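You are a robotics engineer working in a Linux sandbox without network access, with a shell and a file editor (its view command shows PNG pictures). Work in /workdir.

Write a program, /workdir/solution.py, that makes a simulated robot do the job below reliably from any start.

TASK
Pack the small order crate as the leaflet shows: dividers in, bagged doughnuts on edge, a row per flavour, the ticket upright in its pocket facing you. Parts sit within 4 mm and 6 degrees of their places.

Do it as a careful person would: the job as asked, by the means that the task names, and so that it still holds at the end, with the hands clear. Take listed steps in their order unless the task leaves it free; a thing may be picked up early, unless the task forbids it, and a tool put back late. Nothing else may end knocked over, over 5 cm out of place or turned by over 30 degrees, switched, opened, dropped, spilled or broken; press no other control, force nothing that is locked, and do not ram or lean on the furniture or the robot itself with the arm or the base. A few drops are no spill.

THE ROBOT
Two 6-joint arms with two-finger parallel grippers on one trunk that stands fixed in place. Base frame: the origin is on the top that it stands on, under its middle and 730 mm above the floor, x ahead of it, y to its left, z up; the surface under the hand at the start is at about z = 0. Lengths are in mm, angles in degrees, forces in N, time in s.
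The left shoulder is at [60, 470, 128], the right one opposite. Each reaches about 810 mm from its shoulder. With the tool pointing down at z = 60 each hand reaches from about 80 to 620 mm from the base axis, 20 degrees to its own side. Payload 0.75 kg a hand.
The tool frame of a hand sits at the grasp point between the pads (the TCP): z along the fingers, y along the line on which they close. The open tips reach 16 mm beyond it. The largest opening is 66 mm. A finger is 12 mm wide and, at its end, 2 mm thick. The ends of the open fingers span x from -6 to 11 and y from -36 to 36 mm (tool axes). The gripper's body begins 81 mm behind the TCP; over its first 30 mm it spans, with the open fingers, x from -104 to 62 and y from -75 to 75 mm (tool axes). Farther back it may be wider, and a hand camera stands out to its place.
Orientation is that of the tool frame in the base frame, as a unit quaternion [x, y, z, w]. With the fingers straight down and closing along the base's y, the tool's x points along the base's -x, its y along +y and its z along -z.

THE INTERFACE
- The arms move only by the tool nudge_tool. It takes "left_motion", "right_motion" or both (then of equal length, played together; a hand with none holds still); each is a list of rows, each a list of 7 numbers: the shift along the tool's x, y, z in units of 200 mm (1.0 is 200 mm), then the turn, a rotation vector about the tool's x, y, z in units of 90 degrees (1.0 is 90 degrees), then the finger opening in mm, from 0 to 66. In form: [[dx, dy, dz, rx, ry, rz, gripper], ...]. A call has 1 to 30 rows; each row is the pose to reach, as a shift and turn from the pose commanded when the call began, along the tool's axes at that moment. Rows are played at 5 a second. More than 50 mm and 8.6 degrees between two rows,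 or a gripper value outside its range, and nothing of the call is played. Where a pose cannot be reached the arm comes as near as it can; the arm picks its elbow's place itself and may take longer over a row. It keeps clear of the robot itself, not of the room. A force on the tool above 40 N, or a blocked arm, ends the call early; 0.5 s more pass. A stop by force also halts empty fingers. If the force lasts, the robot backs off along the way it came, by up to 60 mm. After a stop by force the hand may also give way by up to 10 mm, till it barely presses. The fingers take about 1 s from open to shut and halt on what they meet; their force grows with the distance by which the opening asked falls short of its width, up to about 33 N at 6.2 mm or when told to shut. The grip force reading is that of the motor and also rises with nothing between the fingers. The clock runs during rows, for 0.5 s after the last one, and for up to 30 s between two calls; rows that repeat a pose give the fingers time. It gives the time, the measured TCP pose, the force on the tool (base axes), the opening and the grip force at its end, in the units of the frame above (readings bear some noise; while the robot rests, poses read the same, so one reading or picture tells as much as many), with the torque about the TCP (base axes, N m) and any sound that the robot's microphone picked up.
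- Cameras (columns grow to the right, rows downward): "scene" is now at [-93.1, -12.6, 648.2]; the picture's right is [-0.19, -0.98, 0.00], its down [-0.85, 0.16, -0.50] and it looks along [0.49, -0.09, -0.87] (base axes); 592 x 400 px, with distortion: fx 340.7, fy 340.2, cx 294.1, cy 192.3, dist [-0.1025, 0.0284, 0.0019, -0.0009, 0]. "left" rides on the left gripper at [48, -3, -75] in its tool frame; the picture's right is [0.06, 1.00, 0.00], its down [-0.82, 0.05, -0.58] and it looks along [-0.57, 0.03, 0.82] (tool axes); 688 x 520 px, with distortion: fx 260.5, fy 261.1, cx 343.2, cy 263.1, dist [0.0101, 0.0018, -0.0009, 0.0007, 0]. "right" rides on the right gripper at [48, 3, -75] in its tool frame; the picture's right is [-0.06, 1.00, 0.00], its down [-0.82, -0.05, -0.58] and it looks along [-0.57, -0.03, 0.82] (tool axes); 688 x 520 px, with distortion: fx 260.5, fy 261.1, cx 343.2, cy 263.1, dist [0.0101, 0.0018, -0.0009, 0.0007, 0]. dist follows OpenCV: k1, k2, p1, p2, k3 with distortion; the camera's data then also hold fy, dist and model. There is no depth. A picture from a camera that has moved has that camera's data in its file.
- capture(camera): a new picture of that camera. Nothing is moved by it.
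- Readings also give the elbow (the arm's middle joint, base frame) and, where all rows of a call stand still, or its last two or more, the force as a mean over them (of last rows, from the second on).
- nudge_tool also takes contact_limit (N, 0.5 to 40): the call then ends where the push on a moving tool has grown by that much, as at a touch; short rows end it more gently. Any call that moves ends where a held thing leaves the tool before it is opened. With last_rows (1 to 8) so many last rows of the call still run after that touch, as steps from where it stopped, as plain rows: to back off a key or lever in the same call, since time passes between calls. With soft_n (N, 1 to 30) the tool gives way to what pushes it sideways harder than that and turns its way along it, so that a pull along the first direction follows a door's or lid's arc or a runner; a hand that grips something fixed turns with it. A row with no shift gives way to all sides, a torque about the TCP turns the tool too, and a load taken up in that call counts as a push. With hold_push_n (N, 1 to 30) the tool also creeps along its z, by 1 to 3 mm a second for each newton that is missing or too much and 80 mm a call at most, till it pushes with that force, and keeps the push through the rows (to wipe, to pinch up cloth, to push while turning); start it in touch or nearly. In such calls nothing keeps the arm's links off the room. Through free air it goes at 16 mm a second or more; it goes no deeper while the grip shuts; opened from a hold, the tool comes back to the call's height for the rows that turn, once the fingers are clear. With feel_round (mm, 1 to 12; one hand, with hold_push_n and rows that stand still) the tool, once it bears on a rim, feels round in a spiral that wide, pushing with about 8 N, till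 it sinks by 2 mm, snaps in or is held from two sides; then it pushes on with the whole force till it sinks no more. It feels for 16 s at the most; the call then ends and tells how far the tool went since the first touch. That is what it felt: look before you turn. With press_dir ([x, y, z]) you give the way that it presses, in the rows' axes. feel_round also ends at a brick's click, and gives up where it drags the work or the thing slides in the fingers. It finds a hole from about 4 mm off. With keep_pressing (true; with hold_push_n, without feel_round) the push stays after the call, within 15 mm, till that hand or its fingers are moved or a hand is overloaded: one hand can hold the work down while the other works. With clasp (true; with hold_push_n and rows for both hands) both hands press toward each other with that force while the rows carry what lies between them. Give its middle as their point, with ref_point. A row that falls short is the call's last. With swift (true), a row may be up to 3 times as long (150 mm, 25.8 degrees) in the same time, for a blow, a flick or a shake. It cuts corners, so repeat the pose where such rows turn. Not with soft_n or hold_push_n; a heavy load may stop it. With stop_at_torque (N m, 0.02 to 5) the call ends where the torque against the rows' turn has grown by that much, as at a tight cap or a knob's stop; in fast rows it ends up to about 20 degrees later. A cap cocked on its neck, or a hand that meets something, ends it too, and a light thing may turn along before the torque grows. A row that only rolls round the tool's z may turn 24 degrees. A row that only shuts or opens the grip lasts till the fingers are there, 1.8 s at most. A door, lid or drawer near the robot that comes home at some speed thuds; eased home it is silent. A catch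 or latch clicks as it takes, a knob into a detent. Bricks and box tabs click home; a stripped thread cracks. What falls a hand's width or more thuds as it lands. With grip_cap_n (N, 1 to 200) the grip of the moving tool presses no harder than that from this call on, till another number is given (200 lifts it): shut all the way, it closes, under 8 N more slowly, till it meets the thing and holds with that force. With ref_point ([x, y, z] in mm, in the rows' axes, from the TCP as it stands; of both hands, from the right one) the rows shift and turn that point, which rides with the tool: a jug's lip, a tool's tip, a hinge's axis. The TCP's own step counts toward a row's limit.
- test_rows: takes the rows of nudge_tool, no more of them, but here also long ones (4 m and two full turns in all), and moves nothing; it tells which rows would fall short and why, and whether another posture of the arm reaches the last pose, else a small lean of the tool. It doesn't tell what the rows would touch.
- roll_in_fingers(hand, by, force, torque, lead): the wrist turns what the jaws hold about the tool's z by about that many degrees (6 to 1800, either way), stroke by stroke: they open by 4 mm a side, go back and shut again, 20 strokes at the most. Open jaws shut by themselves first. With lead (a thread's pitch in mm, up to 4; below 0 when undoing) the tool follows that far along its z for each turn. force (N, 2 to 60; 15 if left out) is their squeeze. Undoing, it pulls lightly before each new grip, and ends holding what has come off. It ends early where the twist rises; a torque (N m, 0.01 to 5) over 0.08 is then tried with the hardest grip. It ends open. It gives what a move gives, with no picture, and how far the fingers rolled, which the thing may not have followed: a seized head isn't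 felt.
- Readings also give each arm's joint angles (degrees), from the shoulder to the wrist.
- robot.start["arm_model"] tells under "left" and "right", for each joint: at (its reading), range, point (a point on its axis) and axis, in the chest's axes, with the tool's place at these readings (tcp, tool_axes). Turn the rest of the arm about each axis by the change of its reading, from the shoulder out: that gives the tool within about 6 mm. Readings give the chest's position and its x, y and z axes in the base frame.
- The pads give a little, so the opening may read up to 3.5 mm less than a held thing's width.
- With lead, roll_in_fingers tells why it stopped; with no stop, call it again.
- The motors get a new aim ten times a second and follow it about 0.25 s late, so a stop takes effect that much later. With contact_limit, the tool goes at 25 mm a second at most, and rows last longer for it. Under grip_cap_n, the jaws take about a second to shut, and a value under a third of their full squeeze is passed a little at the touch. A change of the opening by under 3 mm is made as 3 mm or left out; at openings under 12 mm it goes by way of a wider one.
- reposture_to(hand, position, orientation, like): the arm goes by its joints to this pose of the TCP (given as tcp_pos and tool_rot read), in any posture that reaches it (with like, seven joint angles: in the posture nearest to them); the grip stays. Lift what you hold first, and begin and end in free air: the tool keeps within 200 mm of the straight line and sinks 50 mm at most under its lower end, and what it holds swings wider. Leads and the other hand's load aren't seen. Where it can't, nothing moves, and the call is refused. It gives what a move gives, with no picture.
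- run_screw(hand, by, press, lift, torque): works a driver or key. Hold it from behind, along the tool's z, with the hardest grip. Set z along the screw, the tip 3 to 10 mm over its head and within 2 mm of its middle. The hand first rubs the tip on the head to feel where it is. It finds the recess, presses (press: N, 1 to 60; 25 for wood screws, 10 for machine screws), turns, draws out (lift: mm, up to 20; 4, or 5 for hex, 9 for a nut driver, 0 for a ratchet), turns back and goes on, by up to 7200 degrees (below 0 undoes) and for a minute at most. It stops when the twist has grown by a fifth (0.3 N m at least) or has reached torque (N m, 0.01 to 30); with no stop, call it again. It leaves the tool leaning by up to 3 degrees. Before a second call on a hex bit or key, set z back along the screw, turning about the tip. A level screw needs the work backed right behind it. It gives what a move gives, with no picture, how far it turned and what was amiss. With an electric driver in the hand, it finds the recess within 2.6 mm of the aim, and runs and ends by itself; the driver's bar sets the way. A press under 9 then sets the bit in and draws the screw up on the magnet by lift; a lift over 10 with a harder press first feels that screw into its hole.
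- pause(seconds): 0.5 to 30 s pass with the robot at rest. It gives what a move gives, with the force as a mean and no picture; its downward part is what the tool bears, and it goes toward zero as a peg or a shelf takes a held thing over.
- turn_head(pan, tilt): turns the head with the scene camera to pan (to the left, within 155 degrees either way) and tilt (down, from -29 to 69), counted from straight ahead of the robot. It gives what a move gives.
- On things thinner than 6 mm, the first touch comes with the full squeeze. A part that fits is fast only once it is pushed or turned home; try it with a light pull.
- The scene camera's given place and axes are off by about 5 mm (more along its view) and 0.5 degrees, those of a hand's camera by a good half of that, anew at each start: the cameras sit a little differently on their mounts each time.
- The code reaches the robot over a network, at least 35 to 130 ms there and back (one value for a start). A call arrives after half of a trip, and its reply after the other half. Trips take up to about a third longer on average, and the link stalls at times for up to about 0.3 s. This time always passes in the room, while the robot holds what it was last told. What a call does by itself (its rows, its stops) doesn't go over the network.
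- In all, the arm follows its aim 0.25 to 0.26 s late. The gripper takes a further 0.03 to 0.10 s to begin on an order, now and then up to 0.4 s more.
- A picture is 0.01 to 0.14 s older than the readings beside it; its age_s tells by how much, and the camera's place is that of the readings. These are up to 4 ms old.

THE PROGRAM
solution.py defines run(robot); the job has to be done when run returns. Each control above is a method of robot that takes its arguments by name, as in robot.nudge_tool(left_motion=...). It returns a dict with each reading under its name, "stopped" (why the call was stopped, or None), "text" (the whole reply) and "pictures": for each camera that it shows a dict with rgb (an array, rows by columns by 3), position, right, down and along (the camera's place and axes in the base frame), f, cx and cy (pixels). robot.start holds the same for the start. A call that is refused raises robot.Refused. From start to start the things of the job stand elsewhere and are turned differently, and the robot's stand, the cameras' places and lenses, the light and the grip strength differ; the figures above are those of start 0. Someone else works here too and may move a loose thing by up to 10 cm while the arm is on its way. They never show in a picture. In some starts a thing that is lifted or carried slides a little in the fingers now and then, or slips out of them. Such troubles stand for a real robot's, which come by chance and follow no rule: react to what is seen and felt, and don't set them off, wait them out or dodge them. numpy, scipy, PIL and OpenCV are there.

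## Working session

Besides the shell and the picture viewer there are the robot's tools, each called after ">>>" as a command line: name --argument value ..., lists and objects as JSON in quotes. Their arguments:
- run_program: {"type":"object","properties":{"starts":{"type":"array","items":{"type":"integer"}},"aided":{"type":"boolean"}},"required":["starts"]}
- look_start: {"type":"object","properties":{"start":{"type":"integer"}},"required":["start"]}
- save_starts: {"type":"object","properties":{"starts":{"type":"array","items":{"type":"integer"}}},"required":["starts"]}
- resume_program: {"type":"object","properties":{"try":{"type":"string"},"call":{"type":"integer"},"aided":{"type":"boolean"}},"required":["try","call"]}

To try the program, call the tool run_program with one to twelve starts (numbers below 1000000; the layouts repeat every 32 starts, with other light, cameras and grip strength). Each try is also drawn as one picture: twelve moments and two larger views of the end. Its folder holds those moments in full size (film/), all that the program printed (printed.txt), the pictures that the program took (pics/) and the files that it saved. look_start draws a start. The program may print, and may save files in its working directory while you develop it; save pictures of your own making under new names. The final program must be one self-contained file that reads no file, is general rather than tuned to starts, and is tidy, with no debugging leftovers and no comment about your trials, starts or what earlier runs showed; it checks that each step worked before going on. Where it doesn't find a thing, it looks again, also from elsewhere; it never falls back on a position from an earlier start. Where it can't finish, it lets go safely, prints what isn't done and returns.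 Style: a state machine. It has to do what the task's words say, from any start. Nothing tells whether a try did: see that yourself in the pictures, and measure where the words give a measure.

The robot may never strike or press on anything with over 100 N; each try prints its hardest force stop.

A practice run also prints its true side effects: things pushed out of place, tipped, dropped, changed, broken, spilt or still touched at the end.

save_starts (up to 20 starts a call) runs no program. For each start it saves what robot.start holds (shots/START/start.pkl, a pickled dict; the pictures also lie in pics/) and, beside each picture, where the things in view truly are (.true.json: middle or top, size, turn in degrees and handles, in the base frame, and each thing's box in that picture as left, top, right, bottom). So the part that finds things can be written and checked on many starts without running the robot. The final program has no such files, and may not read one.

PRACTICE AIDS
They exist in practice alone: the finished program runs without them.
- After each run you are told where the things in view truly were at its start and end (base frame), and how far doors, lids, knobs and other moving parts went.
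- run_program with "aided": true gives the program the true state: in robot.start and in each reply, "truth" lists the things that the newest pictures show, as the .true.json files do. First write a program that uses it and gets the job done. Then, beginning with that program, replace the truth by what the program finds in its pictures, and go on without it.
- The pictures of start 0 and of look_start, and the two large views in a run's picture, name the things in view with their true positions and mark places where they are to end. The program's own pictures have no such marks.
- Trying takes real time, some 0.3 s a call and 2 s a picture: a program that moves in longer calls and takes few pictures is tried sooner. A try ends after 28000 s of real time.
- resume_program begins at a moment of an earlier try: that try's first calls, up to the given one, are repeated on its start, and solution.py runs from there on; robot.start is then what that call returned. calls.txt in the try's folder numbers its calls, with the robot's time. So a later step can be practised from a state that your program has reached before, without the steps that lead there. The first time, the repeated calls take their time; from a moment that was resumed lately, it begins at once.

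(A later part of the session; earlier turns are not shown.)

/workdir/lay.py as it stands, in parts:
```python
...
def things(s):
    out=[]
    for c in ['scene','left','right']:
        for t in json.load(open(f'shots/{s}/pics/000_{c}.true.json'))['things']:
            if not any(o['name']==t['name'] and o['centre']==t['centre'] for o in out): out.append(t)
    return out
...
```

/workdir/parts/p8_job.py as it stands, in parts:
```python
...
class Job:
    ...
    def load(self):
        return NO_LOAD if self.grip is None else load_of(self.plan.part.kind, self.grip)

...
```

```bash
cd /workdir && cat parts/p6_plan.py parts/p7_arm.py
```

```text
# ---------------------------------------------------------------------------- the room

TALLEST, LOW = 280, 10


def cells_of(points):
    return np.clip(np.round((points[..., :2] - GRID[0, 0, :2]) / CELL).astype(int), 0, np.array(GRID.shape[:2]) - 1)


def filled(size, corners):
    return cv2.fillConvexPoly(np.zeros(size, np.uint8), cv2.convexHull(np.round(corners).astype(np.int32)), 1) > 0


def footprint(body, pose):
    return filled(GRID.shape[:2], cells_of(apply(pose, body))[:, ::-1])


def column(x, y, radius, height):
    """A body and its pose."""
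    ring = radius * np.array([(np.cos(angle), np.sin(angle), 0) for angle in np.arange(0, 360, 30) * RAD])
    return np.r_[ring, ring + Z * height], shift(x, y)


ROBOT_FEET = [column(0, 0, 58, 15), column(0, 0, 30, 700),
              *(column(x, y, *size) for x, y, _ in SHOULDERS.values() for size in ((115, 25), (80, 175)))]


def clutter_of(views, bodies):
    """How high anything but these bodies can stand on each cell, going by its outline in the views.

    Only cells that were seen bare get 0. Wide things are taken to lean back, as leaflets do, and
    walls to stand just beyond the table, except behind the robot.
    """
    heights = np.full(GRID.shape[:2], TALLEST)
    for view in views:
        known = view["table"] > 0.5
        if view.camera == "scene":
            known |= grown(grown(view["robot"], -9), 9) > 0
            for corners in (apply(inv(view.pose) @ pose, body) for body, pose in bodies + ROBOT_FEET):
                if corners[:, 2].min() > 30:
                    known |= grown(filled(known.shape, view.pixels(corners)), 5) > 0
        view.maps["known"] = grown(known, -2).astype(np.float32)
        for height in range(0, TALLEST, LOW):
            unsure = heights > height
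            clear = view.sample("known" if height else "table", view.project(GRID[unsure] + Z * height)) > 0.5
            heights[unsure] = np.where(clear, height, heights[unsure])
    rows, columns = np.nonzero(grown(grown(heights == 0, -3), 3))
    table, room = np.zeros((2, *heights.shape), bool)
    table[rows.min() + 3:rows.max() - 2, columns.min() + 3:columns.max() - 2] = True
    room[:rows.max() + 5, max(columns.min() - 4, 0):columns.max() + 5] = True
    taken = grown(grown((heights > LOW) & table, -1), 1) > 0
    rank = np.arange(len(heights))[:, None]
    depth = (rank - np.maximum.accumulate(rank * ~taken, 0)) * CELL
    limit = np.where(grown(grown(taken, -10), 14), 30 + 1.5 * depth, 130) * taken
    bridged = cv2.morphologyEx(np.minimum(heights, np.maximum(limit, LOW)).astype(np.float32), cv2.MORPH_CLOSE, np.ones((1, 55)))
    return np.where(room, bridged * grown(grown(heights > 0, -1), 1), 1000)


class Room:
    """Tells how far balls, given as rows of x, y, z and radius, are from everything that stands about."""

    def __init__(self, clutter, bodies):
        heights = clutter.copy()
        for body, pose in bodies + ROBOT_FEET:
            heights = np.maximum(heights, footprint(body, pose) * apply(pose, body)[:, 2].max())
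        self.heights = np.ceil(heights / LOW) * LOW
        self.levels = np.unique(self.heights)
        self.distances = np.stack([signed_distance(self.heights >= level) for level in self.levels], -1)

    def clearance(self, balls):
        aside, above = self.distances[tuple(cells_of(balls).T)], balls[:, 2:3] - self.levels
        distances = np.where((aside > 0) & (above > 0), np.hypot(aside, above), np.maximum(aside, above))
        return (distances.min(1) - balls[:, 3]).min()


def signed_distance(mask):
    outside, inside = (cv2.distanceTransform(part.astype(np.uint8), cv2.DIST_L2, 5) for part in (~mask, mask))
    return np.clip(np.where(mask, 0.5 - inside, outside - 0.5), -400, 400) * CELL


GRIPPER_BALLS = np.array([*((x, y, -98, 19) for x in (-13, 16) for y in (-56, -20, 20, 56)),
                          (-85, 0, -102, 22), (-50, 0, -115, 22), (45, 0, -92, 18),
                          *((0, side * y, z, radius) for side in (-1, 1) for y, z, radius in ((48, -68, 16), (40, -42, 11))),
                          (0, 0, -145, 36), (0, 0, -200, 38)], float)


def balls_of(side, joints, load):
    """The arm as balls; `load` holds more of them, in the tool's axes."""
    shoulder, elbow, wrist, tool = links(side, joints)
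    corner = apply(shoulder, Z * UPPER_ARM[2])
    limbs = [(shoulder[:3, 3] + corner) / 2, corner, *np.linspace(elbow[:3, 3], wrist[:3, 3], 6)[:-1]]
    hand = np.r_[GRIPPER_BALLS, load]
    return np.r_[np.c_[limbs, np.full(len(limbs), 32)], np.c_[apply(tool, hand[:, :3]), hand[:, 3]]]


# ---------------------------------------------------------------------------- the job's parts and their places

PINCH = np.array([5.0, 0, 13])      # where the pads press, in the tool's axes
SAME, HALF_TURN = np.eye(4), turn(2, 180)
CARRYING_HEIGHT = 103.0             # of a carried part's foot
POCKET_FAR = -90                    # the crate's yaw when its pocket is on the far side
NO_LOAD = np.zeros((0, 4))

# A hold is a pose of the tool in a part's axes; a `square` one has the pads flat on the part's faces.
Hold = namedtuple("Hold", "tool square cost")
Kind = namedtuple("Kind", "name body shape held_shape likeness holds turns width opening force")


class Place:
    """Where a part belongs, in the crate's axes, the height at which it enters, and how far aside it shows best."""

    def __init__(self, name, kind, pose, mouth, aside=SAME):
        self.name, self.kind, self.pose, self.mouth, self.aside = name, kind, pose, mouth, aside


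def holds_at(pinch, leans, tilts=(0,), turns=(SAME, HALF_TURN), spins=(SAME,)):
    return [Hold(side @ shift(*pinch) @ spin @ turn(0, tilt) @ turn(1, -lean) @ DOWN @ frame(-PINCH), tilt == 0,
                 (lean / 35) ** 2 * (1 if lean > 0 else 2) + (tilt / 15) ** 2)
            for side, spin, tilt, lean in product(turns, spins, tilts, leans)]


DOUGHNUT_HOLDS = holds_at((0, 0, 18), (0, 10, 20, 30, -12, -24), (0, -10, 10, -20, 20))
KINDS = {kind.name: kind for kind in (
    Kind("crate", box(125, 100, 0, 73), crate_shape, None, None,
         holds_at((0, -95, 45), (0,), turns=(SAME,), spins=(SAME, HALF_TURN)), (SAME,), 3, 22, 200),
    Kind("divider", DIVIDER, divider_shape, held_card_shape(DIVIDER, "blue"), divider_likeness,
         holds_at((-42, 0, 24), (0, 10, 20, 30)), (SAME, HALF_TURN), 4, 22, 200),
    Kind("ticket", TICKET, ticket_shape, held_card_shape(TICKET, "paper"), ticket_likeness,
         holds_at((-8, 0, 19), range(0, 60, 5)), (SAME,), 2, 22, 200),
    *(Kind(name, DOUGHNUT, doughnut_shape(name), doughnut_shape(name), doughnut_likeness(name),
           DOUGHNUT_HOLDS, (SAME, HALF_TURN), 41, 56, 4) for name in FLAVOURS))}

# The leaflet's steps in order, each with its places in the crate's axes.
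STEPS = [[Place(f"the {name} divider", KINDS["divider"], standing(x, 0, 41.3, 90), 69, shift(x=x / 2))
          for name, x in (("left", -SLOT_X), ("right", SLOT_X))],
         *([Place(f"the {name} {flavour} doughnut", KINDS[flavour], standing(x, y, 39.3, 0), 79)
            for name, y in (("near", -57), ("middle", 0), ("far", 57))] for flavour, x in zip(FLAVOURS, (-83, 0, 83))),
         [Place("the ticket", KINDS["ticket"], standing(0, 98.6, 79, 0), 73, shift(y=16))]]


class Part:
    """A loose thing on the table, with the holds that have failed on it and what they cost now."""

    def __init__(self, kind, pose):
        self.kind, self.pose, self.failed = kind, pose, []


def load_of(kind, tool):
    """A part as balls in the tool's axes, where `tool` is the tool's pose in the part's."""
    low, high = kind.body.min(0), kind.body.max(0)
    radius = (high[2] - low[2]) / 2
    spans = [np.linspace(-half, half, int(half / radius) + 1 + (half > 0)) for half in np.maximum(high[:2] - 0.9 * radius, 0)]
    centres = apply(inv(tool), list(product(*spans, [low[2] + radius])))
    return np.c_[centres, np.full(len(centres), radius)]


def rise_of(kind, pose):
    """How far a part must go up to be carried over the others."""
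    return CARRYING_HEIGHT - pose[2, 3] - kind.body[:, 2].min() + 30 * (kind.name == "crate")


# ---------------------------------------------------------------------------- planning

# `goal` is where the part is put; without a `place`, that is a stop on the table.
Plan = namedtuple("Plan", "cost side part hold goal place")
NO_PLAN = Plan(np.inf, None, None, None, None, None)
RELAY_COST, HOPELESS = 3.0, 40.0


def cheapest(plans):
    return min(plans, key=lambda plan: plan.cost, default=NO_PLAN)


class Planner:
    """Weighs the ways to move a part by how near they come to things and to the joints' ends."""

    def __init__(self, calibration, room):
        self.calibration, self.room = calibration, room

    def strain(self, side, joints, load=NO_LOAD):
        slack = np.minimum(joints - JOINT_LOW, JOINT_HIGH - joints)
        if slack.min() < 0:
            return np.inf
        clearance = self.room.clearance(balls_of(side, joints + self.calibration.part(side, Calibration.ZEROS), load))
        return 2 * (ramp(slack, 14, 0) ** 2).sum() + (max(15 - clearance, 0) / 7) ** 2

    def strain_at(self, side, tool, load=NO_LOAD):
        return self.strain(side, self.calibration.joints(side, tool), load)

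    def above(self, side, tool, rise, load=NO_LOAD):
        """The cost and the pose of the tool that much higher, tipped along the arm if that is easier."""
        high, best = shift(z=rise) @ tool, (np.inf, None)
        across = unit(np.cross(high[:3, 3] - SHOULDERS[side], Z))
        for tip in (0, 10, -10, 20, -20, 30):
            if best[0] > (tip / 20) ** 2:
                tipped = high @ moved(np.r_[0, 0, 0, tip * across @ high[:3, :3]])
                best = min(best, ((tip / 20) ** 2 + self.strain_at(side, tipped, load), tipped), key=lambda pair: pair[0])
        return best

    def on_table(self, side, kind, pose, hold):
        """The cost of taking a part up, or putting it down, outside the crate."""
        tool = pose @ hold.tool
        cost = self.strain_at(side, tool)
        return cost if cost > HOPELESS else cost + self.above(side, tool, rise_of(kind, pose), load_of(kind, hold.tool))[0]

    def in_crate(self, side, kind, pose, hold):
        tool = pose @ hold.tool
        cost = self.strain_at(side, shift(z=rise_of(kind, pose)) @ tool, load_of(kind, hold.tool))
        return cost if cost > HOPELESS else cost + self.strain_at(side, tool)

    def takings(self, part, square):
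        """The ways to take a part up, as plans with no goal yet."""
        plans = [Plan(hold.cost + self.on_table(side, part.kind, part.pose, hold)
                      + sum(cost for other, tried, cost in part.failed if other == side and tried is hold), side, part, hold, None, None)
                 for side, hold in product(SIDES, part.kind.holds) if hold.square or not square]
        return [plan for plan in plans if plan.cost < HOPELESS]

    def packing(self, takings, place, crate):
        """The best of these takings carried on into a place."""
        goals = [crate @ place.pose @ side for side in place.kind.turns]
        return cheapest(plan._replace(cost=plan.cost + self.in_crate(plan.side, place.kind, goal, plan.hold), goal=goal, place=place)
                        for plan in takings for goal in goals)

    def setting_down(self, plan, pose):
        return cheapest(plan._replace(cost=plan.cost + self.on_table(plan.side, plan.part.kind, goal, plan.hold), goal=goal)
                        for goal in (pose @ side for side in plan.part.kind.turns))

    def relay(self, part, place, crate):
        """The best way to put a part where an arm can take it on to its place."""
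        firsts = [cheapest(plan for plan in self.takings(part, False) if plan.side == side) for side in SIDES]
        space = signed_distance(self.room.heights > 0)[::6, ::6].ravel()
        spots, plans = GRID[::6, ::6].reshape(-1, 3), []
        for first, second in product([plan for plan in firsts if plan.side], SIDES):
            stretch = sum(((norm((spots - SHOULDERS[side])[:, :2], axis=1) - 380) / 150) ** 4 for side in (first.side, second))
            rank = np.where(space > 50, stretch + 3 * ramp(space, 90, 50), np.inf)
            for k, yaw in product(np.argsort(rank)[:4], (0, 45, 90, 135)):
                stop = Part(part.kind, standing(*spots[k, :2], 36, yaw))
                plan = self.setting_down(first, stop.pose) if rank[k] < np.inf else NO_PLAN
                if plan.cost < cheapest(plans).cost:
                    onward = self.packing([way for way in self.takings(stop, True) if way.side == second], place, crate)
                    plans.append(plan._replace(cost=plan.cost + onward.cost + ramp(space[k], 90, 50)))
        return cheapest(plans)

    def next_move(self, parts, places, crate):
        """The easiest move of the best pairing of parts and places."""
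        takings = [self.takings(part, True) for part in parts]
        plans = [[self.packing(ways, place, crate) for place in places] for ways in takings]
        costs = np.array([[min(plan.cost, HOPELESS, 2 * RELAY_COST + cheapest(ways).cost) for plan in row]
                          for ways, row in zip(takings, plans)])
        i, j = min(zip(*linear_sum_assignment(costs)), key=lambda pair: plans[pair[0]][pair[1]].cost)
        if plans[i][j].cost > RELAY_COST and places[j].kind.name in FLAVOURS:
            relay = self.relay(parts[i], places[j], crate)
            if relay.cost + RELAY_COST < plans[i][j].cost:
                return relay
        return plans[i][j]

    def turning(self, crate, tickets):
        """The best way to put the crate on a bare spot with its pocket on the far side."""
        hidden = footprint(crate.kind.body, crate.pose) | footprint(crate.kind.body, shift(x=35) @ crate.pose)
        bare = self.room.heights <= LOW * grown(hidden, 3)
        spots = {}
        for yaw in (POCKET_FAR, POCKET_FAR - 7, POCKET_FAR + 7):
            outline_cells = footprint(crate.kind.body, standing(*GRID[30, 30], yaw))[:61, :61].astype(np.uint8)
            space = cv2.erode(signed_distance(~bare), outline_cells)[::2, ::2]
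            rank = 7 * ramp(space, 25, 0) ** 2 + (norm(GRID[::2, ::2] - (250, -40, 0), axis=-1) / 150) ** 2 + abs(yaw - POCKET_FAR) / 10
            spots.update({(*spot, yaw): cost for spot, cost in zip(GRID[::2, ::2][rank < 7], rank[rank < 7])})
        takings, plans = self.takings(crate, True), []
        ticket_ways = [way for ticket in tickets for way in self.takings(ticket, True)]
        for spot in sorted(spots, key=spots.get)[:45:3]:
            pose = standing(*spot)
            plan = cheapest(self.setting_down(way, pose) for way in takings)
            onward = min(self.packing(ticket_ways, STEPS[-1][0], pose).cost, 10)
            plans.append(plan._replace(cost=plan.cost + onward + spots[spot]))
        return cheapest(plans)

    def route(self, side, start, end, load=NO_LOAD):
        """The postures through which to go from one to another."""
        def detours(joints):
            lifted = self.calibration.joints(side, shift(z=60) @ self.calibration.tool(side, joints))
            tucked = [np.array([joints[0], *middle, joints[5]]) for middle in ((-10, 90, 0, 100), (12, 68, 0, 100))]
            return [[], [lifted]] + [[posture] for posture in tucked] + [[lifted, tucked[0]]]

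        def cost(postures):
            stages = [np.linspace(a, b, int(abs(b - a).max() / 5) + 2)[1:] for a, b in zip([start] + postures, postures)]
            return sum(0.02 + self.strain(side, joints, load) for joints in np.concatenate(stages)[:-1])

        best = (cost([end]), [end])
        for first, last in product(detours(start), detours(end)):
            if best[0] > 1 + 0.004 * abs(end - start).max():
                best = min(best, (cost(first + last[::-1] + [end]), first + last[::-1] + [end]), key=lambda pair: pair[0])
        return best[1]


# ---------------------------------------------------------------------------- moving an arm

class Trouble(Exception):
    """A step did not go as it should."""


class Stopped(Trouble):
    """A move ended early."""


class Arm:
    """Moves one arm through joint angles, with commands that lead by what the soft joints lag."""
    ROW = np.array([200.0, 200, 200, 90, 90, 90])

    def __init__(self, robot, side, calibration):
        self.robot, self.side, self.calibration = robot, side, calibration
        self.reply, self.command = robot.start, None
        self.opening = float(np.clip(self.width, 0, 66))
        self.goal = self.joints
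        self.heading = np.zeros(6, int)
        self.farthest = self.goal
        self.trim = np.zeros((3, 6))

    @property
    def joints(self):
        return joints_at(self.side, reading_of(self.reply, self.side))

    @property
    def tool(self):
        return self.calibration.tool(self.side, self.joints)

    @property
    def width(self):
        return self.reply[f"{self.side}_grip_width"]

    def lag(self, joints, heading):
        """How far the joints come to rest from their command, by the way in which they last moved."""
        shoulder, *others = links(self.side, joints)
        radii = [(link[:2, 3] - shoulder[:2, 3]) @ (shoulder[1, 1], -shoulder[0, 1]) for link in others]
        lever = np.dot(radii, (0.5, 0.6, 0.4)) / 500
        up = np.array([-0.17, -0.8 + 0.95 * lever, -0.05, -0.22, -0.2, -0.27]) + self.trim[1]
        down = np.array([0.22, 0.65 + 1.6 * lever, 0.85, 0.22, 0.35, 0.27]) + self.trim[-1]
        return (up + down) / 2 + heading * (up - down) / 2

    def take_command(self):
        """Makes the commanded pose known, which it is not at first or after a stop."""
        self.goal = self.farthest = self.joints
        self.heading[:] = 0
        self.command = tool_at(self.side, self.goal - self.lag(self.goal, 0))
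        self.reply = self.robot.reposture_to(hand=self.side, position=self.command[:3, 3].tolist(),
                                             orientation=Rotation.from_matrix(self.command[:3, :3]).as_quat().tolist(),
                                             like=list(self.reply[f"{self.side}_joint angles"]))

    def rows(self, poses):
        return [[*(between(self.command, pose) / self.ROW).tolist(), self.opening] for pose in poses]

    def send(self, poses, **options):
        """Plays commanded poses, in as many rows and calls as they need."""
        steps = []
        for start, end in zip([self.command] + poses, poses):
            change = between(start, end)
            count = int(max(norm(change[:3]) / 48, norm(change[3:]) / 8.3)) + 1
            steps += [start @ moved(change * (k + 1) / count) for k in range(count)]
        for first in range(0, len(steps), 30):
            batch = steps[first:first + 30]
            self.reply = self.robot.nudge_tool(**{f"{self.side}_motion": self.rows(batch)}, **options)
            self.command = batch[-1]
            reasons = [f"{key}: {value}" for key, value in self.reply.items() if value and (key == "stopped" or "reach" in key or "short" in key)]
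            if reasons:
                self.command = None
                raise Stopped(f"the {self.side} arm was stopped ({'; '.join(reasons)})")

    def follow(self, path, free=True, **options):
        """Goes through these joint angles; in `free` air the miss at the end corrects the lag."""
        if self.command is None:
            self.take_command()
        if not within_limits(path[-1]):
            raise Trouble(f"the {self.side} arm cannot reach there")
        poses, runs = [], np.zeros(6)
        for joints in path:
            onward = (joints - self.farthest) * self.heading > 0
            turning = ~onward & (abs(joints - self.farthest) > 0.06)
            self.heading = np.where(turning, np.sign(joints - self.farthest), self.heading).astype(int)
            self.farthest = np.where(onward | turning, joints, self.farthest)
            runs = np.where(turning, 0, runs) + abs(joints - self.goal)
            self.goal = joints
            poses.append(tool_at(self.side, joints - self.lag(joints, self.heading * (runs > 0.06))))
        self.send(poses, **options)
        if free:
            self.trim[self.heading, np.arange(6)] += 0.3 * np.clip(self.joints - self.goal, -0.5, 0.5) * (runs > 0.5)

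    def travel(self, postures, pace=1.0):
        """Goes through postures with a soft start and end."""
        if self.command is None:
            self.take_command()
        postures = np.array([self.goal, *postures])
        lengths = np.r_[0, np.cumsum([np.linalg.norm((b - a) / [3.5, 4, 5, 8, 6, 7]) + 1e-6 for a, b in zip(postures, postures[1:])])]
        count = int(lengths[-1] / pace) + 5
        speeds = np.minimum(1, np.minimum(np.arange(1, count + 1) / 3, (np.arange(count, 0, -1) / 4) ** 2))
        marks = np.cumsum(speeds) / speeds.sum() * lengths[-1]
        self.follow(np.array([np.interp(marks, lengths, angles) for angles in postures.T]).T)

    def glide(self, tool, pace=6.0, **options):
        """Goes in a straight line, `pace` mm to the row."""
        if self.command is None:
            self.take_command()
        start = self.calibration.tool(self.side, self.goal)
        change = between(start, tool)
        count = int(max(norm(change[:3]), 4 * norm(change[3:])) / pace) + 1
        shares = np.r_[np.arange(1, count), count - 0.35, count] / count
        self.follow([self.calibration.joints(self.side, start @ moved(change * share)) for share in shares], **options)

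    def settle(self, tool, rise=14.0):
        """Comes down onto a pose with every joint moving as it will in going on down."""
        goal = self.calibration.joints(self.side, tool)
        down = goal - self.calibration.joints(self.side, shift(z=rise) @ tool)
        way = np.where(down < -0.05, -1, 1) * np.maximum(abs(down), 0.7)
        self.travel([goal - way], 0.5)
        self.follow([goal - way * share for share in (0.75, 0.5, 0.25, 0.08, 0)])

    def lower(self, tool, slack):
        """Goes down to a pose, pressing lightly if need be; tells whether it came within `slack` of it."""
        for press in (1, 5, 9):
            with suppress(Stopped):
                self.glide(shift(z=-press) @ tool, 4, free=False, contact_limit=12)
            if self.tool[2, 3] - tool[2, 3] < slack:
                return True
        return False

    def allows(self, tools):
        """Whether the robot itself would go through these poses."""
        commands = [tool_at(self.side, joints - self.lag(joints, 0)) for joints in (self.calibration.joints(self.side, tool) for tool in tools)]
        reply = self.robot.test_rows(**{f"{self.side}_motion": self.rows(commands)})
        return not any("short" in key for key in reply)

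    def rest(self):
        """Stops pushing on whatever the hand touches."""
        if self.command is None:
            self.take_command()
        self.goal = self.farthest = self.joints
        self.heading[:] = 0
        self.follow([self.goal], free=False)

    def grip(self, opening, force=200):
        if self.command is None:
            self.take_command()
        self.opening = float(opening)
        self.send([self.command] * 2, grip_cap_n=force)
        return self.width
```

```bash
cd /workdir && cat x_dev.py t_n.py t_rep.py sub.py dev.py; ls runs
```

```text
# ---- development harness: logs against the truth when it is there
import pickle, time, traceback
np.set_printoptions(precision=1, suppress=True, linewidth=200)
LOG = []
class Spy:
    def __init__(s, robot): s._r, s.start, s.Refused, s.n, s.pics, s.truth, s.t = robot, robot.start, robot.Refused, 0, 0, robot.start.get("truth"), 0
    def __getattr__(s, name):
        def call(**kw):
            r = getattr(s._r, name)(**kw); s.n += 1
            s.truth = r.get("truth", s.truth); s.t = r.get("time_s", s.t)
            odd = {k: v for k, v in r.items() if v and k not in s.start and k not in ("truth", "pictures", "text") and "allow a turn" not in k and "mean force" not in k and "so far" not in k}
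            if odd: say("  reply", name, odd)
            LOG.append(("call", s.n, name, {k: v for k, v in kw.items() if "motion" not in k}, {k: v for k, v in r.items() if k not in ("pictures", "text")}))
            return r
        return call
LINES = []
def say(*a): LINES.append(" ".join(str(x) for x in a))
def true_pose(t):
    n = t["name"]
    if "order crate" in n: return standing(*t["centre"][:2], 0, t["yaw"]) @ shift(y=-3.5)
    return standing(*t["centre"], t["yaw"] + 90 * n.endswith("divider"))
def versus(job, name, pose):
    T = [t for t in job.robot.truth or [] if name + " doughnut" in t["name"] or t["name"].endswith(name)]
    if not T: return ""
    t = min(T, key=lambda t: norm(true_pose(t)[:3, 3] - pose[:3, 3])); P = true_pose(t)
    if abs(wrap(yaw_of(P) - yaw_of(pose))) > 90: P = P @ HALF_TURN
    return "true-err %s tilt %s" % (between(P, pose)[[0, 1, 2, 5]], t["tilt"])
def rel(job, name, pose, crate):
    T = [t for t in job.robot.truth or [] if "order crate" in t["name"]]
    return versus(job, name, true_pose(T[0]) @ (HALF_TURN if abs(wrap(T[0]["yaw"] - yaw_of(crate))) > 90 else SAME) @ inv(crate) @ pose) if T else ""
def note(job, what, view, value, guess=None, *more):
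    tag = "[%d] %s" % (job.robot.n, what)
    if view is not None: LOG.append((what, job.robot.n, view.camera, view.pose, view.doubt, value and tuple(value), guess, job.plan.part and job.plan.part.kind.name))
    if what == "fingers": say(tag, "%.2f" % value.share)
    elif what == "crate": say(tag, view.camera, "%.2f" % value.share, between(guess, value.pose))
    elif what == "part": say(tag, "%.2f" % value.share, "like %.2f" % job.plan.part.kind.likeness(view, value.pose), between(guess, value.pose), versus(job, job.plan.part.kind.name, value.pose))
    elif what == "held": say(tag, "%.2f" % value.share, between(guess, value.pose)[[0, 2, 4]], "slid %+.1f" % (more[1].score - more[0].score), between(guess, more[1].pose)[[0, 2, 4]], rel(job, job.plan.part.kind.name, job.arm.tool @ inv(job.grip), job.crate.pose))
    elif what == "check": say(tag, "%.2f" % value.share, between(guess, value.pose), rel(job, job.plan.place.kind.name, guess, job.crate.pose))
    elif what == "plan":
        if value.side: T = value.hold.tool; say(tag, value.part.kind.name, value.part.pose[:2, 3], value.side, "lean %.0f" % np.degrees(np.arctan2(-T[2, 0], -T[2, 2])), value.hold.square, "cost %.1f" % value.cost, value.place.name if value.place else value.goal[:2, 3], versus(job, value.part.kind.name, value.part.pose))
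    elif what in ("entered", "seated"): say(tag, value, change_of(inv(job.seat) @ job.arm.tool @ inv(job.grip)), "w", job.arm.width)
    elif what == "carried": say(tag, versus(job, job.plan.part.kind.name, job.arm.tool @ inv(job.grip)))
    elif what == "TROUBLE":
        say(tag, value); print(tag, value[:100]); job.total = getattr(job, "total", 0) + 1
        if job.total > 6 or job.troubles > 1: raise SystemError("dev limit")
    else: say(tag, value)
_run = run
def run(robot):
    t0 = time.process_time(); spy = Spy(robot)
    try: _run(spy)
    except Exception: say(traceback.format_exc()[-700:]); print(traceback.format_exc()[-(40 if "dev limit" in traceback.format_exc() else 400):])
    open("notes.txt", "w").write("\n".join(LINES) + "\n"); pickle.dump(LOG, open("log.pkl", "wb"))
    print("cpu %.0f" % (time.process_time() - t0))
from dev import *
import sys
class Run:
    def __init__(s,run):
        s.dir=glob.glob(f'runs/{run}*')[0];s.L=pickle.load(open(s.dir+'/log.pkl','rb'))
        fs=[f for f in sorted(glob.glob(s.dir+'/pics/*.png')) if not os.path.basename(f).startswith('000')]
        caps=[(l[1],l[3]['camera']) for l in s.L if l[0]=='call' and l[2]=='capture']
        s.files={};k=0
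        for n,c in caps:
            while k<len(fs) and c not in os.path.basename(fs[k]): k+=1
            if k<len(fs): s.files[n]=(c,fs[k]);k+=1
        s.bal={}
    def view(s,n):
        c,f=s.files[n]
        if c not in s.bal:
            s.bal[c]=Balance()
            for cc,ff in [x for x in s.files.values() if x[0]==c][:8]: s.bal[c].correct(pic(ff)['rgb'])
        v=View(c,pic(f),s.bal[c])
        for l in s.L:
            if l[0]!='call' and l[1]==n: v.pose,v.doubt=l[3],l[4]
        return v
    def notes(s,n=None,what=None): return [l for l in s.L if l[0]!='call' and (n is None or l[1]==n) and (what is None or l[0]==what)]
    def overlay(s,n,sc=1):
        v=s.view(n);im=canvas(v,sc)
        for l in s.notes(n):
            if not l[5]: continue
            P=l[5][0]
            if l[0]=='crate': dots(im,v,crate_shape,P,sc,(255,0,255))
            elif l[0]=='held': dots(im,v,KINDS[l[7]].shape,P,sc,(0,255,255))
            elif l[0] in('part','check'): dots(im,v,ticket_in_block_shape if l[7]=='ticket' and l[0]=='part' else KINDS[l[7]].shape,inv(v.pose)@P,sc,(255,0,0))
        cv2.putText(im,str(n),(5,20),0,.7,(0,255,255),2)
        return im
    def truth(s,n): 
        T=None
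        for l in s.L:
            if l[0]=='call' and l[1]<=n: T=l[4].get('truth',T)
        return T
    def reply(s,n): return [l for l in s.L if l[0]=='call' and l[1]==n][0][4]
def true_pose(t):
    n = t["name"]
    if "order crate" in n: return standing(*t["centre"][:2], 0, t["yaw"]) @ shift(y=-3.5)
    return standing(*t["centre"], t["yaw"] + 90 * n.endswith("divider"))
if __name__=='__main__':
    R=Run(sys.argv[1]);sc=float(os.environ.get('SC',1))
    grid([R.overlay(int(n),sc) for n in sys.argv[2:]],int(os.environ.get('C',2)))
from t_n import *
import _all
_all.note=lambda *a:None
class Replay:
    Refused=type('Refused',(Exception,),{})
    def __init__(s,run):
        s.R=Run(run);st=int(s.R.dir.split('start')[1]);s.calls=[l for l in s.R.L if l[0]=='call'];s.k=0
        s.start=dict(pickle.load(open(f'shots/{st}/start.pkl','rb'))) if st<32 else dict(s.R.L[0][4])
        if st>=32: s.start['pictures']={c:pic(f'{s.R.dir}/pics/000_{c}.png') for c in('scene','left','right')}
    def __getattr__(s,name):
        def call(**kw):
            if name=='capture':
                while s.calls[s.k][2]!='capture': s.k+=1
                l=s.calls[s.k];s.k+=1;c,f=s.R.files[l[1]];assert c==kw['camera'],(c,kw);return {'pictures':{c:pic(f)}}
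            l=s.calls[s.k]
            if l[2]=='capture': return [x for x in s.calls[:s.k] if x[2]!='capture'][-1][4]
            s.k+=1;return l[4]
        return call
def mapped(run):
    f=f'/tmp/job_{run}.pkl';r=Replay(run);job=Job(r);st='start'
    while st!='choose': st=getattr(job,st)()
    return job
def top(job,extra=(),sc=3):
    H=job.planner().room.heights;im=cv2.applyColorMap(np.clip(np.sqrt(H/280)*255,0,255).astype(np.uint8),cv2.COLORMAP_VIRIDIS);im[H==0]=255
    im=cv2.resize(im,None,fx=sc,fy=sc,interpolation=0)
    for b,p in list(extra): cv2.polylines(im,[cv2.convexHull((cells_of(apply(p,b))[:,::-1]*sc).astype(np.int32))],True,(0,0,255),1)
    return im[::-1,::-1][25*sc:190*sc,30*sc:310*sc]
def sub(p,*pairs):
    import glob
    p=glob.glob('/workdir/parts/'+p+'*')[0] if len(p)==2 else p
    s=open(p).read()
    for a,b in pairs:
        assert a in s,(p,a)
        s=s.replace(a,b)
    open(p,'w').write(s)
import build,json,glob,pickle,time,os
open('/workdir/_all.py','w').write(build.source())
from _all import *
from zoom import crop,grid
np.set_printoptions(precision=2,suppress=True,linewidth=200)
def pic(f):
    d=json.load(open(f.replace('.png','.json')));d['rgb']=cv2.imread(f)[...,::-1].copy();return d
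def canvas(v,sc=1):
    return cv2.resize(np.clip(v.rgb[...,::-1]*1.3,0,255).astype(np.uint8),None,fx=sc,fy=sc,interpolation=cv2.INTER_CUBIC if sc>1 else cv2.INTER_AREA)
def dots(im,v,shape,M,sc=1,col=(0,0,255),r=1):
    for e in shape(inv(M)[:3,3]):
        P=apply(M,e.points);uv=v.pixels(P);ok=(P[:,2]>15)&(v.sample(e.cover,uv,1)<.5)
        for u in (uv[ok]+.5)*sc-.5: cv2.circle(im,tuple(np.round(u*16).astype(int)),int(r*12),col,-1,cv2.LINE_AA,4)
    return im
002_start8
004_start2
005_start2
006_start14
007_start2
008_start17
008_start25
008_start7
009_start12
009_start8
010_start8
011_start2
012_start0
012_start2
012_start3
012_start6
013_start0
013_start1
013_start3
014_start3
```

```bash
cd /workdir && cat x_probe.py; grep -h -E "check|seated|entered" runs/012_start2/notes.txt runs/013_start3/notes.txt | cut -c1-170; cat runs/014_start3/printed.txt | cut -c1-400 | head -20; cat lay.py; python -c "
from lay import *
import collections
for s in (0,5,9):
    print(collections.Counter(t['name'] for t in things(s)))
"
```

```text
import pickle
def run(robot):
    job=Job(robot);job.start();R=np.random.default_rng(1);out=[]
    for k in range(520):
        side=SIDES[k%2];arm=job.arms[side];post=k%4>1
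        for _ in range(3000):
            c=np.zeros(2) if post else SHOULDERS[side][:2];r=R.uniform(50,170) if post else R.uniform(110,230);a=R.uniform(0,360)
            p=c+r*np.array([np.cos(a*RAD),np.sin(a*RAD)])
            if p[0]<20 or abs(p[1])>620: continue
            h=DOUGHNUT_HOLDS[R.integers(len(DOUGHNUT_HOLDS))];T=standing(*p,36,R.uniform(0,360))@h.tool
            j=joints_at(side,T)
            if not within_limits(j): continue
            b=balls_of(side,j,NO_LOAD)[7:];d=(norm(b[:,:2]-c,axis=1)-b[:,3]).min()-(30 if post else 65)
            if -15<d<45: break
        H=shift(z=130)@T;jh=joints_at(side,H)
        if not within_limits(jh): continue
        path=[tool_at(side,q) for q in np.linspace(arm.goal,jh,9)[1:]]+[shift(z=z)@T for z in (80,40,20,0)]
        op=(56,22)[k%8>3]
        rows=[[*(between(arm.command,P)/Arm.ROW).tolist(),op] for P in path]
        try: r=robot.test_rows(**{side+"_motion":rows})
        except robot.Refused as e: out.append((side,post,T,op,'refused '+str(e)));continue
        out.append((side,post,T,op,{k:v for k,v in r.items() if 'short' in k or 'reach' in k}))
    pickle.dump(out,open('probe.pkl','wb'))
def note(*a): pass
[47] entered True [ 1.7 -0.7 57.6 -0.1 -0.1 -0. ] w 2.8
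[48] seated True [ 0.5  0.4 -0.8  0.1 -0.1  0.1] w 2.8
[53] check 0.83 [ 0.   0.3 -0.1 -0.   0.  -0.1] true-err [-0.3 -0.5 -0.8 -0. ] tilt 0
[72] entered True [-0.6  0.2 58.2 -0.  -0.1  0. ] w 2.8
[73] seated True [ 0.2  0.7 -1.4  0.1 -0.1  0. ] w 2.8
[78] check 0.87 [-0.6  0.2 -0.  -0.2  0.  -0.1] true-err [ 0.5 -0.4 -0.6 -0. ] tilt 0
[97] entered True [ 0.3  0.7 66.9  0.  -0.1 -0.1] w 40.8
[99] seated True [ 0.9  0.5 -1.2  0.4 -0.3  0.2] w 41.0
[104] check 0.49 [-0.3 -0.5 -0.  -0.  -0.  -0.1] true-err [ 2.1  0.6 -0.4  0. ] tilt 0
[122] entered True [-0.8 -0.8 66.2 -0.1  0.4 -0.1] w 40.8
[123] seated True [-0.4 -1.2  0.2  0.   0.2 -0. ] w 40.8
[128] check 0.43 [-1.7 -2.5 -0.1 -0.  -0.   0.6] true-err [ 2.9  3.5 -0.3  0. ] tilt 0
[146] entered True [ 0.2  0.4 67.2 -0.  -0.2  0.1] w 40.8
[147] seated True [-0.8  0.9 -0.1 -0.   0.2 -0.2] w 40.8
[152] check 0.59 [-0.6 -1.7 -0.1 -0.  -0.   0.2] true-err [ 1.1  2.4 -0.3 -0. ] tilt 0
[174] entered True [ 1.  -0.8 65.8 -0.2 -0.  -0.2] w 40.6
[176] seated True [-1.   0.7 -1.8  0.3  0.7  0. ] w 40.8
[181] check 0.47 [-1.4 -0.4 -0.   0.  -0.  -0.1] true-err [ 2.   0.4 -0.5  0. ] tilt 0
[200] entered True [-0.3 -0.2 69.2  0.   0.  -0.3] w 40.8
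[202] seated True [ 1.2 -0.6 -1.7  0.1 -0.6 -0.1] w 40.8
[207] check 0.52 [ 2.6  0.3 -0.  -0.  -0.   0.3] true-err [-2.1 -0.8 -0.6 -0. ] tilt 0
[224] entered True [-1.3  0.8 66.5 -0.2  0.3  0.2] w 40.8
[225] seated True [-0.1 -0.6 -0.  -0.1 -0.1  0. ] w 41.0
[230] check 0.40 [-0.9 -0.9 -0.  -0.  -0.  -0.1] true-err [ 1.9  0.5 -0.7 -0. ] tilt 0
[248] entered True [ 0.2  0.3 67.4 -0.2  0.2 -0. ] w 40.8
[249] seated True [-0.3  0.9 -0.4  0.1  0.2 -0. ] w 41.0
[254] check 0.47 [-0.6  0.7 -0.   0.   0.  -0.4] true-err [ 1.  -1.5 -0.4  0. ] tilt 0
[274] entered True [ 0.1 -0.8 68.9 -0.3  0.1  0.1] w 40.8
[276] seated True [-1.2  0.5 -0.7 -0.   0.4  0.1] w 40.8
[281] check 0.65 [-0.8  0.3 -0.   0.  -0.  -0.3] true-err [ 1.  -0.6 -0.3 -0. ] tilt 0
[299] entered True [ 0.3 -1.4 68.1 -0.2  0.1 -0.2] w 40.8
[301] seated True [ 1.3 -0.1  1.   0.2 -0.5 -0.2] w 40.8
[306] check 0.49 [ 1.  -1.1  0.1 -0.   0.  -0.5] true-err [ 1.1  0.4 -0.6  0. ] tilt 0
[340] entered False [ 3.1  0.7 22.4  0.6 -1.4  0.4] w 0.8
[340] seated False [ 3.1  0.7 22.4  0.6 -1.4  0.4] w 0.8
[353] entered False [ 2.7  1.2 22.2  0.2 -1.5  0.3] w 0.8
[353] seated False [ 2.7  1.2 22.2  0.2 -1.5  0.3] w 0.8
[362] entered False [ 1.5 -0.9 22.4  0.5 -1.4 -0. ] w 0.8
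[362] seated False [ 1.5 -0.9 22.4  0.5 -1.4 -0. ] w 0.8
[371] entered False [ 3.1  1.2 23.7  0.5 -1.3  0.3] w 0.8
[371] seated False [ 3.1  1.2 23.7  0.5 -1.3  0.3] w 0.8
[379] entered True [-1.2  0.7 16.8  0.3 -0.4  0.3] w 0.8
[380] seated True [-1.2  0.5  0.4  0.1 -0.2  0.1] w 0.8
[385] check 0.70 [-0.2  0.6 -0.  -0.   0.  -0.3] true-err [ 0.8  1.1  0.1 -1. ] tilt 0
[65] entered True [ 1.1  0.7 58.5  0.1 -0.2 -0.2] w 3.0
[66] seated True [ 0.   0.6  1.3  0.2 -0.1  0.3] w 3.0
[71] check 0.48 [ 0.   1.9 -0.2  0.1 -0.1  0.3] true-err [-1.   0.6 -0.6 -0. ] tilt 0
[89] entered True [-0.1 -0.3 57.5 -0.2  0.1  0. ] w 3.0
[90] seated True [-0.2  0.1  0.3 -0.   0.   0. ] w 3.0
[95] check 0.64 [-0.5  0.7 -0.2  0.2  0.1 -0. ] true-err [-0.6  0.5 -0.7  0. ] tilt 0
[112] entered True [-0.6  0.1 68.   0.   0.  -0. ] w 40.8
[113] seated True [-0.6  0.1  1.5  0.2  0.1  0.2] w 40.8
[118] check 0.60 [ 0.5 -1.2  0.1  0.  -0.  -0.2] true-err [-0.   0.5 -0.6 -0. ] tilt 0
[138] entered True [-0.2  0.1 69.2  0.   0.3 -0.3] w 40.8
[139] seated True [-0.5 -0.7 -0.8 -0.   0.3 -0. ] w 40.8
[144] check 0.48 [ 0.6  1.1  0.1 -0.  -0.  -0.6] true-err [ 0.  -2.5 -0.4 -0. ] tilt 0
[160] entered True [ 0.6 -0.4 67.5 -0.2 -0.1  0.1] w 40.8
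[161] seated True [-0.9 -0.6  0.6 -0.1  0.2  0. ] w 40.8
[166] check 0.54 [ 1.2  0.7  0.   0.  -0.  -0.3] true-err [-0.1 -1.4 -0.8  0. ] tilt 0
[450] entered True [-0.5 -0.  67.3 -0.   0.2  0.1] w 40.8
[451] seated True [ 1.   0.2  0.5 -0.1 -0.2  0.2] w 40.8
[456] check 0.38 [ 0.  -0.4  0.1 -0.   0.   0.4] true-err [-0.  -0.5 -0.9 -0. ] tilt 0
[473] entered True [ 0.  -0.2 66.6  0.3 -0.   0.2] w 41.0
[474] seated True [ 0.4 -0.1  0.3  0.   0.4  0.3] w 41.0
[479] check 0.43 [-0.7 -0.5 -0.  -0.  -0.  -0.4] true-err [ 2.1 -1.5 -0.6 -1. ] tilt 0
[500] entered True [ 0.8 -0.5 68.7 -0.2  0.1  0.2] w 40.8
[501] seated True [ 0.6 -0.   0.5 -0.1 -0.2  0.4] w 40.8
[506] check 0.33 [-0.6 -0.6  0.1 -0.   0.   0.3] true-err [-0.8  0.6 -1.   0. ] tilt 0
[523] entered True [-0.7  0.4 67.5  0.1 -0.1  0.3] w 41.0
[524] seated True [-0.1  0.4  0.7  0.   0.   0.1] w 41.0
[529] check 0.49 [ 0.6  0.5  0.  -0.   0.   0.6] true-err [ 0.  -0.6 -0.8 -1. ] tilt 0
[547] entered True [-0.  -0.7 65.7 -0.2 -0.3  0.1] w 41.0
[548] seated True [-0.5  0.  -0.5 -0.1  0.1 -0.1] w 41.0
[553] check 0.48 [ 0.4  0.1  0.  -0.   0.   0.3] true-err [-0.   0.5 -0.8  0. ] tilt 0
[571] entered True [ 0.2 -0.8 66.6 -0.3 -0.1  0.3] w 40.8
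[572] seated True [ 0.1 -0.7 -0.1 -0.2 -0.   0.3] w 41.0
[577] check 0.57 [ 1.6 -1.3  0.1 -0.  -0.   0. ] true-err [-1.   1.5 -0.8 -0. ] tilt 0
[612] entered True [-0.3 -0.3 14.5 -0.3  0.   0.3] w 1.0
[613] seated True [-0.4 -0.6 -0.4 -0.2 -0.4  0.3] w 1.0
[618] check 0.70 [-0.4  1.   0.2 -0.1 -0.1 -0.1] true-err [ 0.  -0.9 -0.2  0. ] tilt 2
import json,pickle,numpy as np
def things(s):
    out=[]
    for c in ['scene','left','right']:
        for t in json.load(open(f'shots/{s}/pics/000_{c}.true.json'))['things']:
            if not any(o['name']==t['name'] and o['centre']==t['centre'] for o in out): out.append(t)
    return out
if __name__=='__main__':
  for s in range(32):
    d=pickle.load(open(f'shots/{s}/start.pkl','rb'))
    T=things(s)
    def f(n): return [(int(t['centre'][0]),int(t['centre'][1]),int(t['yaw'])) for t in T if n in t['name']]
    print(s,'cr',f('order crate'),'dv',f('divider'),'tk',f('ticket'),'sh',d['arm_model']['left']['point'][1],d['arm_model']['right']['point'][1],d['chest position'], [len(f(n)) for n in ['straw','choc','pine','blueb']])
Counter({'sealed strawberry doughnut': 3, 'sealed chocolate doughnut': 3, 'sealed pineapple doughnut': 3, 'crate divider': 2, 'small order crate': 1, 'order ticket': 1, 'piston': 1, 'return spring': 1, 'sealed blueberry doughnut': 1})
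Counter({'sealed strawberry doughnut': 3, 'sealed chocolate doughnut': 3, 'sealed pineapple doughnut': 3, 'crate divider': 2, 'small order crate': 1, 'order ticket': 1, 'piston': 1, 'return spring': 1, 'plunger knob': 1})
Counter({'sealed strawberry doughnut': 3, 'sealed chocolate doughnut': 3, 'sealed pineapple doughnut': 3, 'crate divider': 2, 'small order crate': 1, 'order ticket': 1, 'piston': 1, 'pump barrel': 1, 'return spring': 1})
```

```bash
cd /workdir && ls runs/012_start2 runs/012_start2/film | head -50; ls runs/012_start2/pics | tail -5; python - <<'E'
import pickle
L=pickle.load(open('runs/012_start2/log.pkl','rb'))
T=[l[4]['truth'] for l in L if l[0]=='call' and 'truth' in l[4]]
for t in T[-1]: print(t)
E
head -c 1500 runs/012_start2/calls.txt; python -c "
import pickle
o=pickle.load(open('runs/014_start3/probe.pkl','rb'))
import collections
print([x[4] for x in o[:6]])"
```

```text
runs/012_start2:
calls.txt
film
film.png
log.pkl
notes.txt
pics
printed.txt
solution.py

runs/012_start2/film:
00_0s.png
01_19s.png
02_60s.png
03_115s.png
04_153s.png
05_223s.png
06_285s.png
07_396s.png
08_492s.png
09_608s.png
10_758s.png
11_814s.png
417_left.png
427_left.json
427_left.png
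431_right.json
431_right.png
{'name': 'small order crate', 'centre': [333.0, -71.0, 37.0], 'size': [250.0, 200.0, 73.0], 'yaw': -91.0, 'tilt': 0, 'foot_top_z': [0.0, 73.0]}
{'name': 'sealed strawberry doughnut', 'centre': [273.0, 14.0, 40.0], 'size': [72.0, 41.0, 72.0], 'yaw': 89.0, 'tilt': 0, 'foot_top_z': [4.0, 76.0]}
{'name': 'sealed strawberry doughnut', 'centre': [327.0, 15.0, 40.0], 'size': [72.0, 41.0, 72.0], 'yaw': 89.0, 'tilt': 0, 'foot_top_z': [4.0, 76.0]}
{'name': 'sealed strawberry doughnut', 'centre': [385.0, 13.0, 40.0], 'size': [72.0, 41.0, 72.0], 'yaw': 89.0, 'tilt': 0, 'foot_top_z': [4.0, 76.0]}
{'name': 'sealed chocolate doughnut', 'centre': [272.0, -73.0, 40.0], 'size': [72.0, 41.0, 72.0], 'yaw': 90.0, 'tilt': 0, 'foot_top_z': [4.0, 76.0]}
{'name': 'sealed chocolate doughnut', 'centre': [328.0, -69.0, 40.0], 'size': [72.0, 41.0, 72.0], 'yaw': 89.0, 'tilt': 0, 'foot_top_z': [4.0, 76.0]}
{'name': 'sealed chocolate doughnut', 'centre': [386.0, -70.0, 40.0], 'size': [72.0, 41.0, 72.0], 'yaw': 89.0, 'tilt': 0, 'foot_top_z': [4.0, 76.0]}
{'name': 'sealed pineapple doughnut', 'centre': [270.0, -153.0, 40.0], 'size': [72.0, 41.0, 72.0], 'yaw': -91.0, 'tilt': 0, 'foot_top_z': [4.0, 76.0]}
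{'name': 'sealed pineapple doughnut', 'centre': [385.0, -153.0, 40.0], 'size': [72.0, 41.0, 72.0], 'yaw': -91.0, 'tilt': 0, 'foot_top_z': [4.0, 76.0]}
{'name': 'sealed pineapple doughnut', 'centre': [329.0, -153.0, 40.0], 'size': [72.0, 41.0, 72.0], 'yaw': 89.0, 'tilt': 0, 'foot_top_z': [4.0, 76.0]}
{'name': 'crate divider', 'centre': [328.0, -112.0, 42.0], 'size': [4.0, 185.0, 76.0], 'yaw': -91.0, 'tilt': 0, 'foot_top_z': [4.0, 80.0]}
{'name': 'crate divider', 'centre': [330.0, -29.0, 42.0], 'size': [4.0, 185.0, 76.0], 'yaw': -91.0, 'tilt': 0, 'foot_top_z': [4.0, 80.0]}
{'name': 'order ticket', 'centre': [427.0, -72.0, 79.0], 'size': [70.0, 2.0, 62.0], 'yaw': -90.0, 'tilt': 0, 'foot_top_z': [48.0, 110.0]}
{'name': 'piston', 'centre': [448.0, 500.0, 62.0], 'size': [26.0, 26.0, 115.0], 'yaw': -90.0, 'tilt': 0, 'foot_top_z': [4.0, 119.0]}
{'name': 'sealed blueberry doughnut', 'centre': [385.0, -359.0, 40.0], 'size': [72.0, 41.0, 72.0], 'yaw': -90.0, 'tilt': 0, 'foot_top_z': [4.0, 76.0]}
{'name': 'pump barrel', 'centre': [448.0, 580.0, 38.0], 'size': [38.0, 38.0, 75.0], 'yaw': -90.0, 'tilt': 0, 'foot_top_z': [0.0, 75.0]}
1 0.8 s reposture_to
2 7.4 s nudge_tool
3 10.5 s nudge_tool
4 11.3 s reposture_to
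5 15.7 s nudge_tool
6 16.9 s turn_head
7 16.9 s capture
8 18.5 s turn_head
9 18.6 s capture
10 20.7 s turn_head
11 20.8 s capture
12 28.1 s nudge_tool
13 28.2 s capture
14 32.1 s nudge_tool
15 32.2 s capture
16 37.0 s nudge_tool
17 37.1 s capture
18 44.0 s nudge_tool
19 50.6 s nudge_tool
20 50.7 s capture
21 54.8 s nudge_tool
22 54.9 s capture
23 59.8 s nudge_tool
24 59.9 s capture
25 96.5 s nudge_tool
26 97.3 s nudge_tool
27 100.3 s nudge_tool
28 100.4 s capture
29 102.6 s nudge_tool
30 102.7 s capture
31 104.6 s nudge_tool
32 106.2 s nudge_tool
33 108.6 s nudge_tool
34 109.4 s nudge_tool
35 110.8 s nudge_tool
36 113.2 s nudge_tool
37 115.0 s nudge_tool
38 121.7 s nudge_tool
39 123.5 s nudge_tool
40 123.6 s capture
41 125.9 s nudge_tool
42 127.5 s nudge_tool
43 129.3 s nudge_tool
44 130.9 s nudge_tool
45 132.7 s nudge_tool
46 134.3 s nudge_tool
47 135.9 s nudge_tool
48 139.7 s nudge_tool
49 140.5 s nudge_tool
50 141.7 s nudge_tool
51 143.9 s nudge_tool
52 145.6 s nudge_tool
53 145.7 s capture
54 152.7 s nudge_tool
55 153.7 s nudge_tool
56 153.8 s capture
57 155.9 s nudge_tool
58 156.0 s capture
59 157.8 s nudge_tool
60 159.4 s nudge_tool
61 161.9 s nudge_tool
62 162.7 s nudge_tool
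63 164.1 s nudge_tool
64 166.5 s nudge_tool
65 168.3 s nudge_tool
66 174.5 s nudge_tool
67 174.6 s capture
68 176.7 s nudge_tool
69 178.3 s nudge_tool
70 180.1 s nudge_tool
71 181.7 s nudge_tool
72 183.3 s nudge_tool
[{'every row is in reach': ''}, {'right hand would fall short': "row 11, 12 (row 11: the arm would meet the robot's body; short by 17.0 mm and 0.0 degrees; no clear posture reaches the last pose from here)"}, {'right hand would fall short': 'row 6, 7, 8, 9, 10, 11, 12 (row 6: joint 6 at its end (1 is at the shoulder); short by 19.0 mm and 72.0 degrees; another posture of the arm reaches the last pose)'}, {'every row is in reach': ''}, {'right hand would fall short': 'row 6, 7, 8, 9, 10, 11, 12 (row 6: joint 6 at its end (1 is at the shoulder); short by 14.0 mm and 100.0 degrees; no clear posture reaches the last pose from here; it does with the tool turned by [12.0, 7.0, 5.0] degrees about the base axes)'}, {'every row is in reach': ''}]
```

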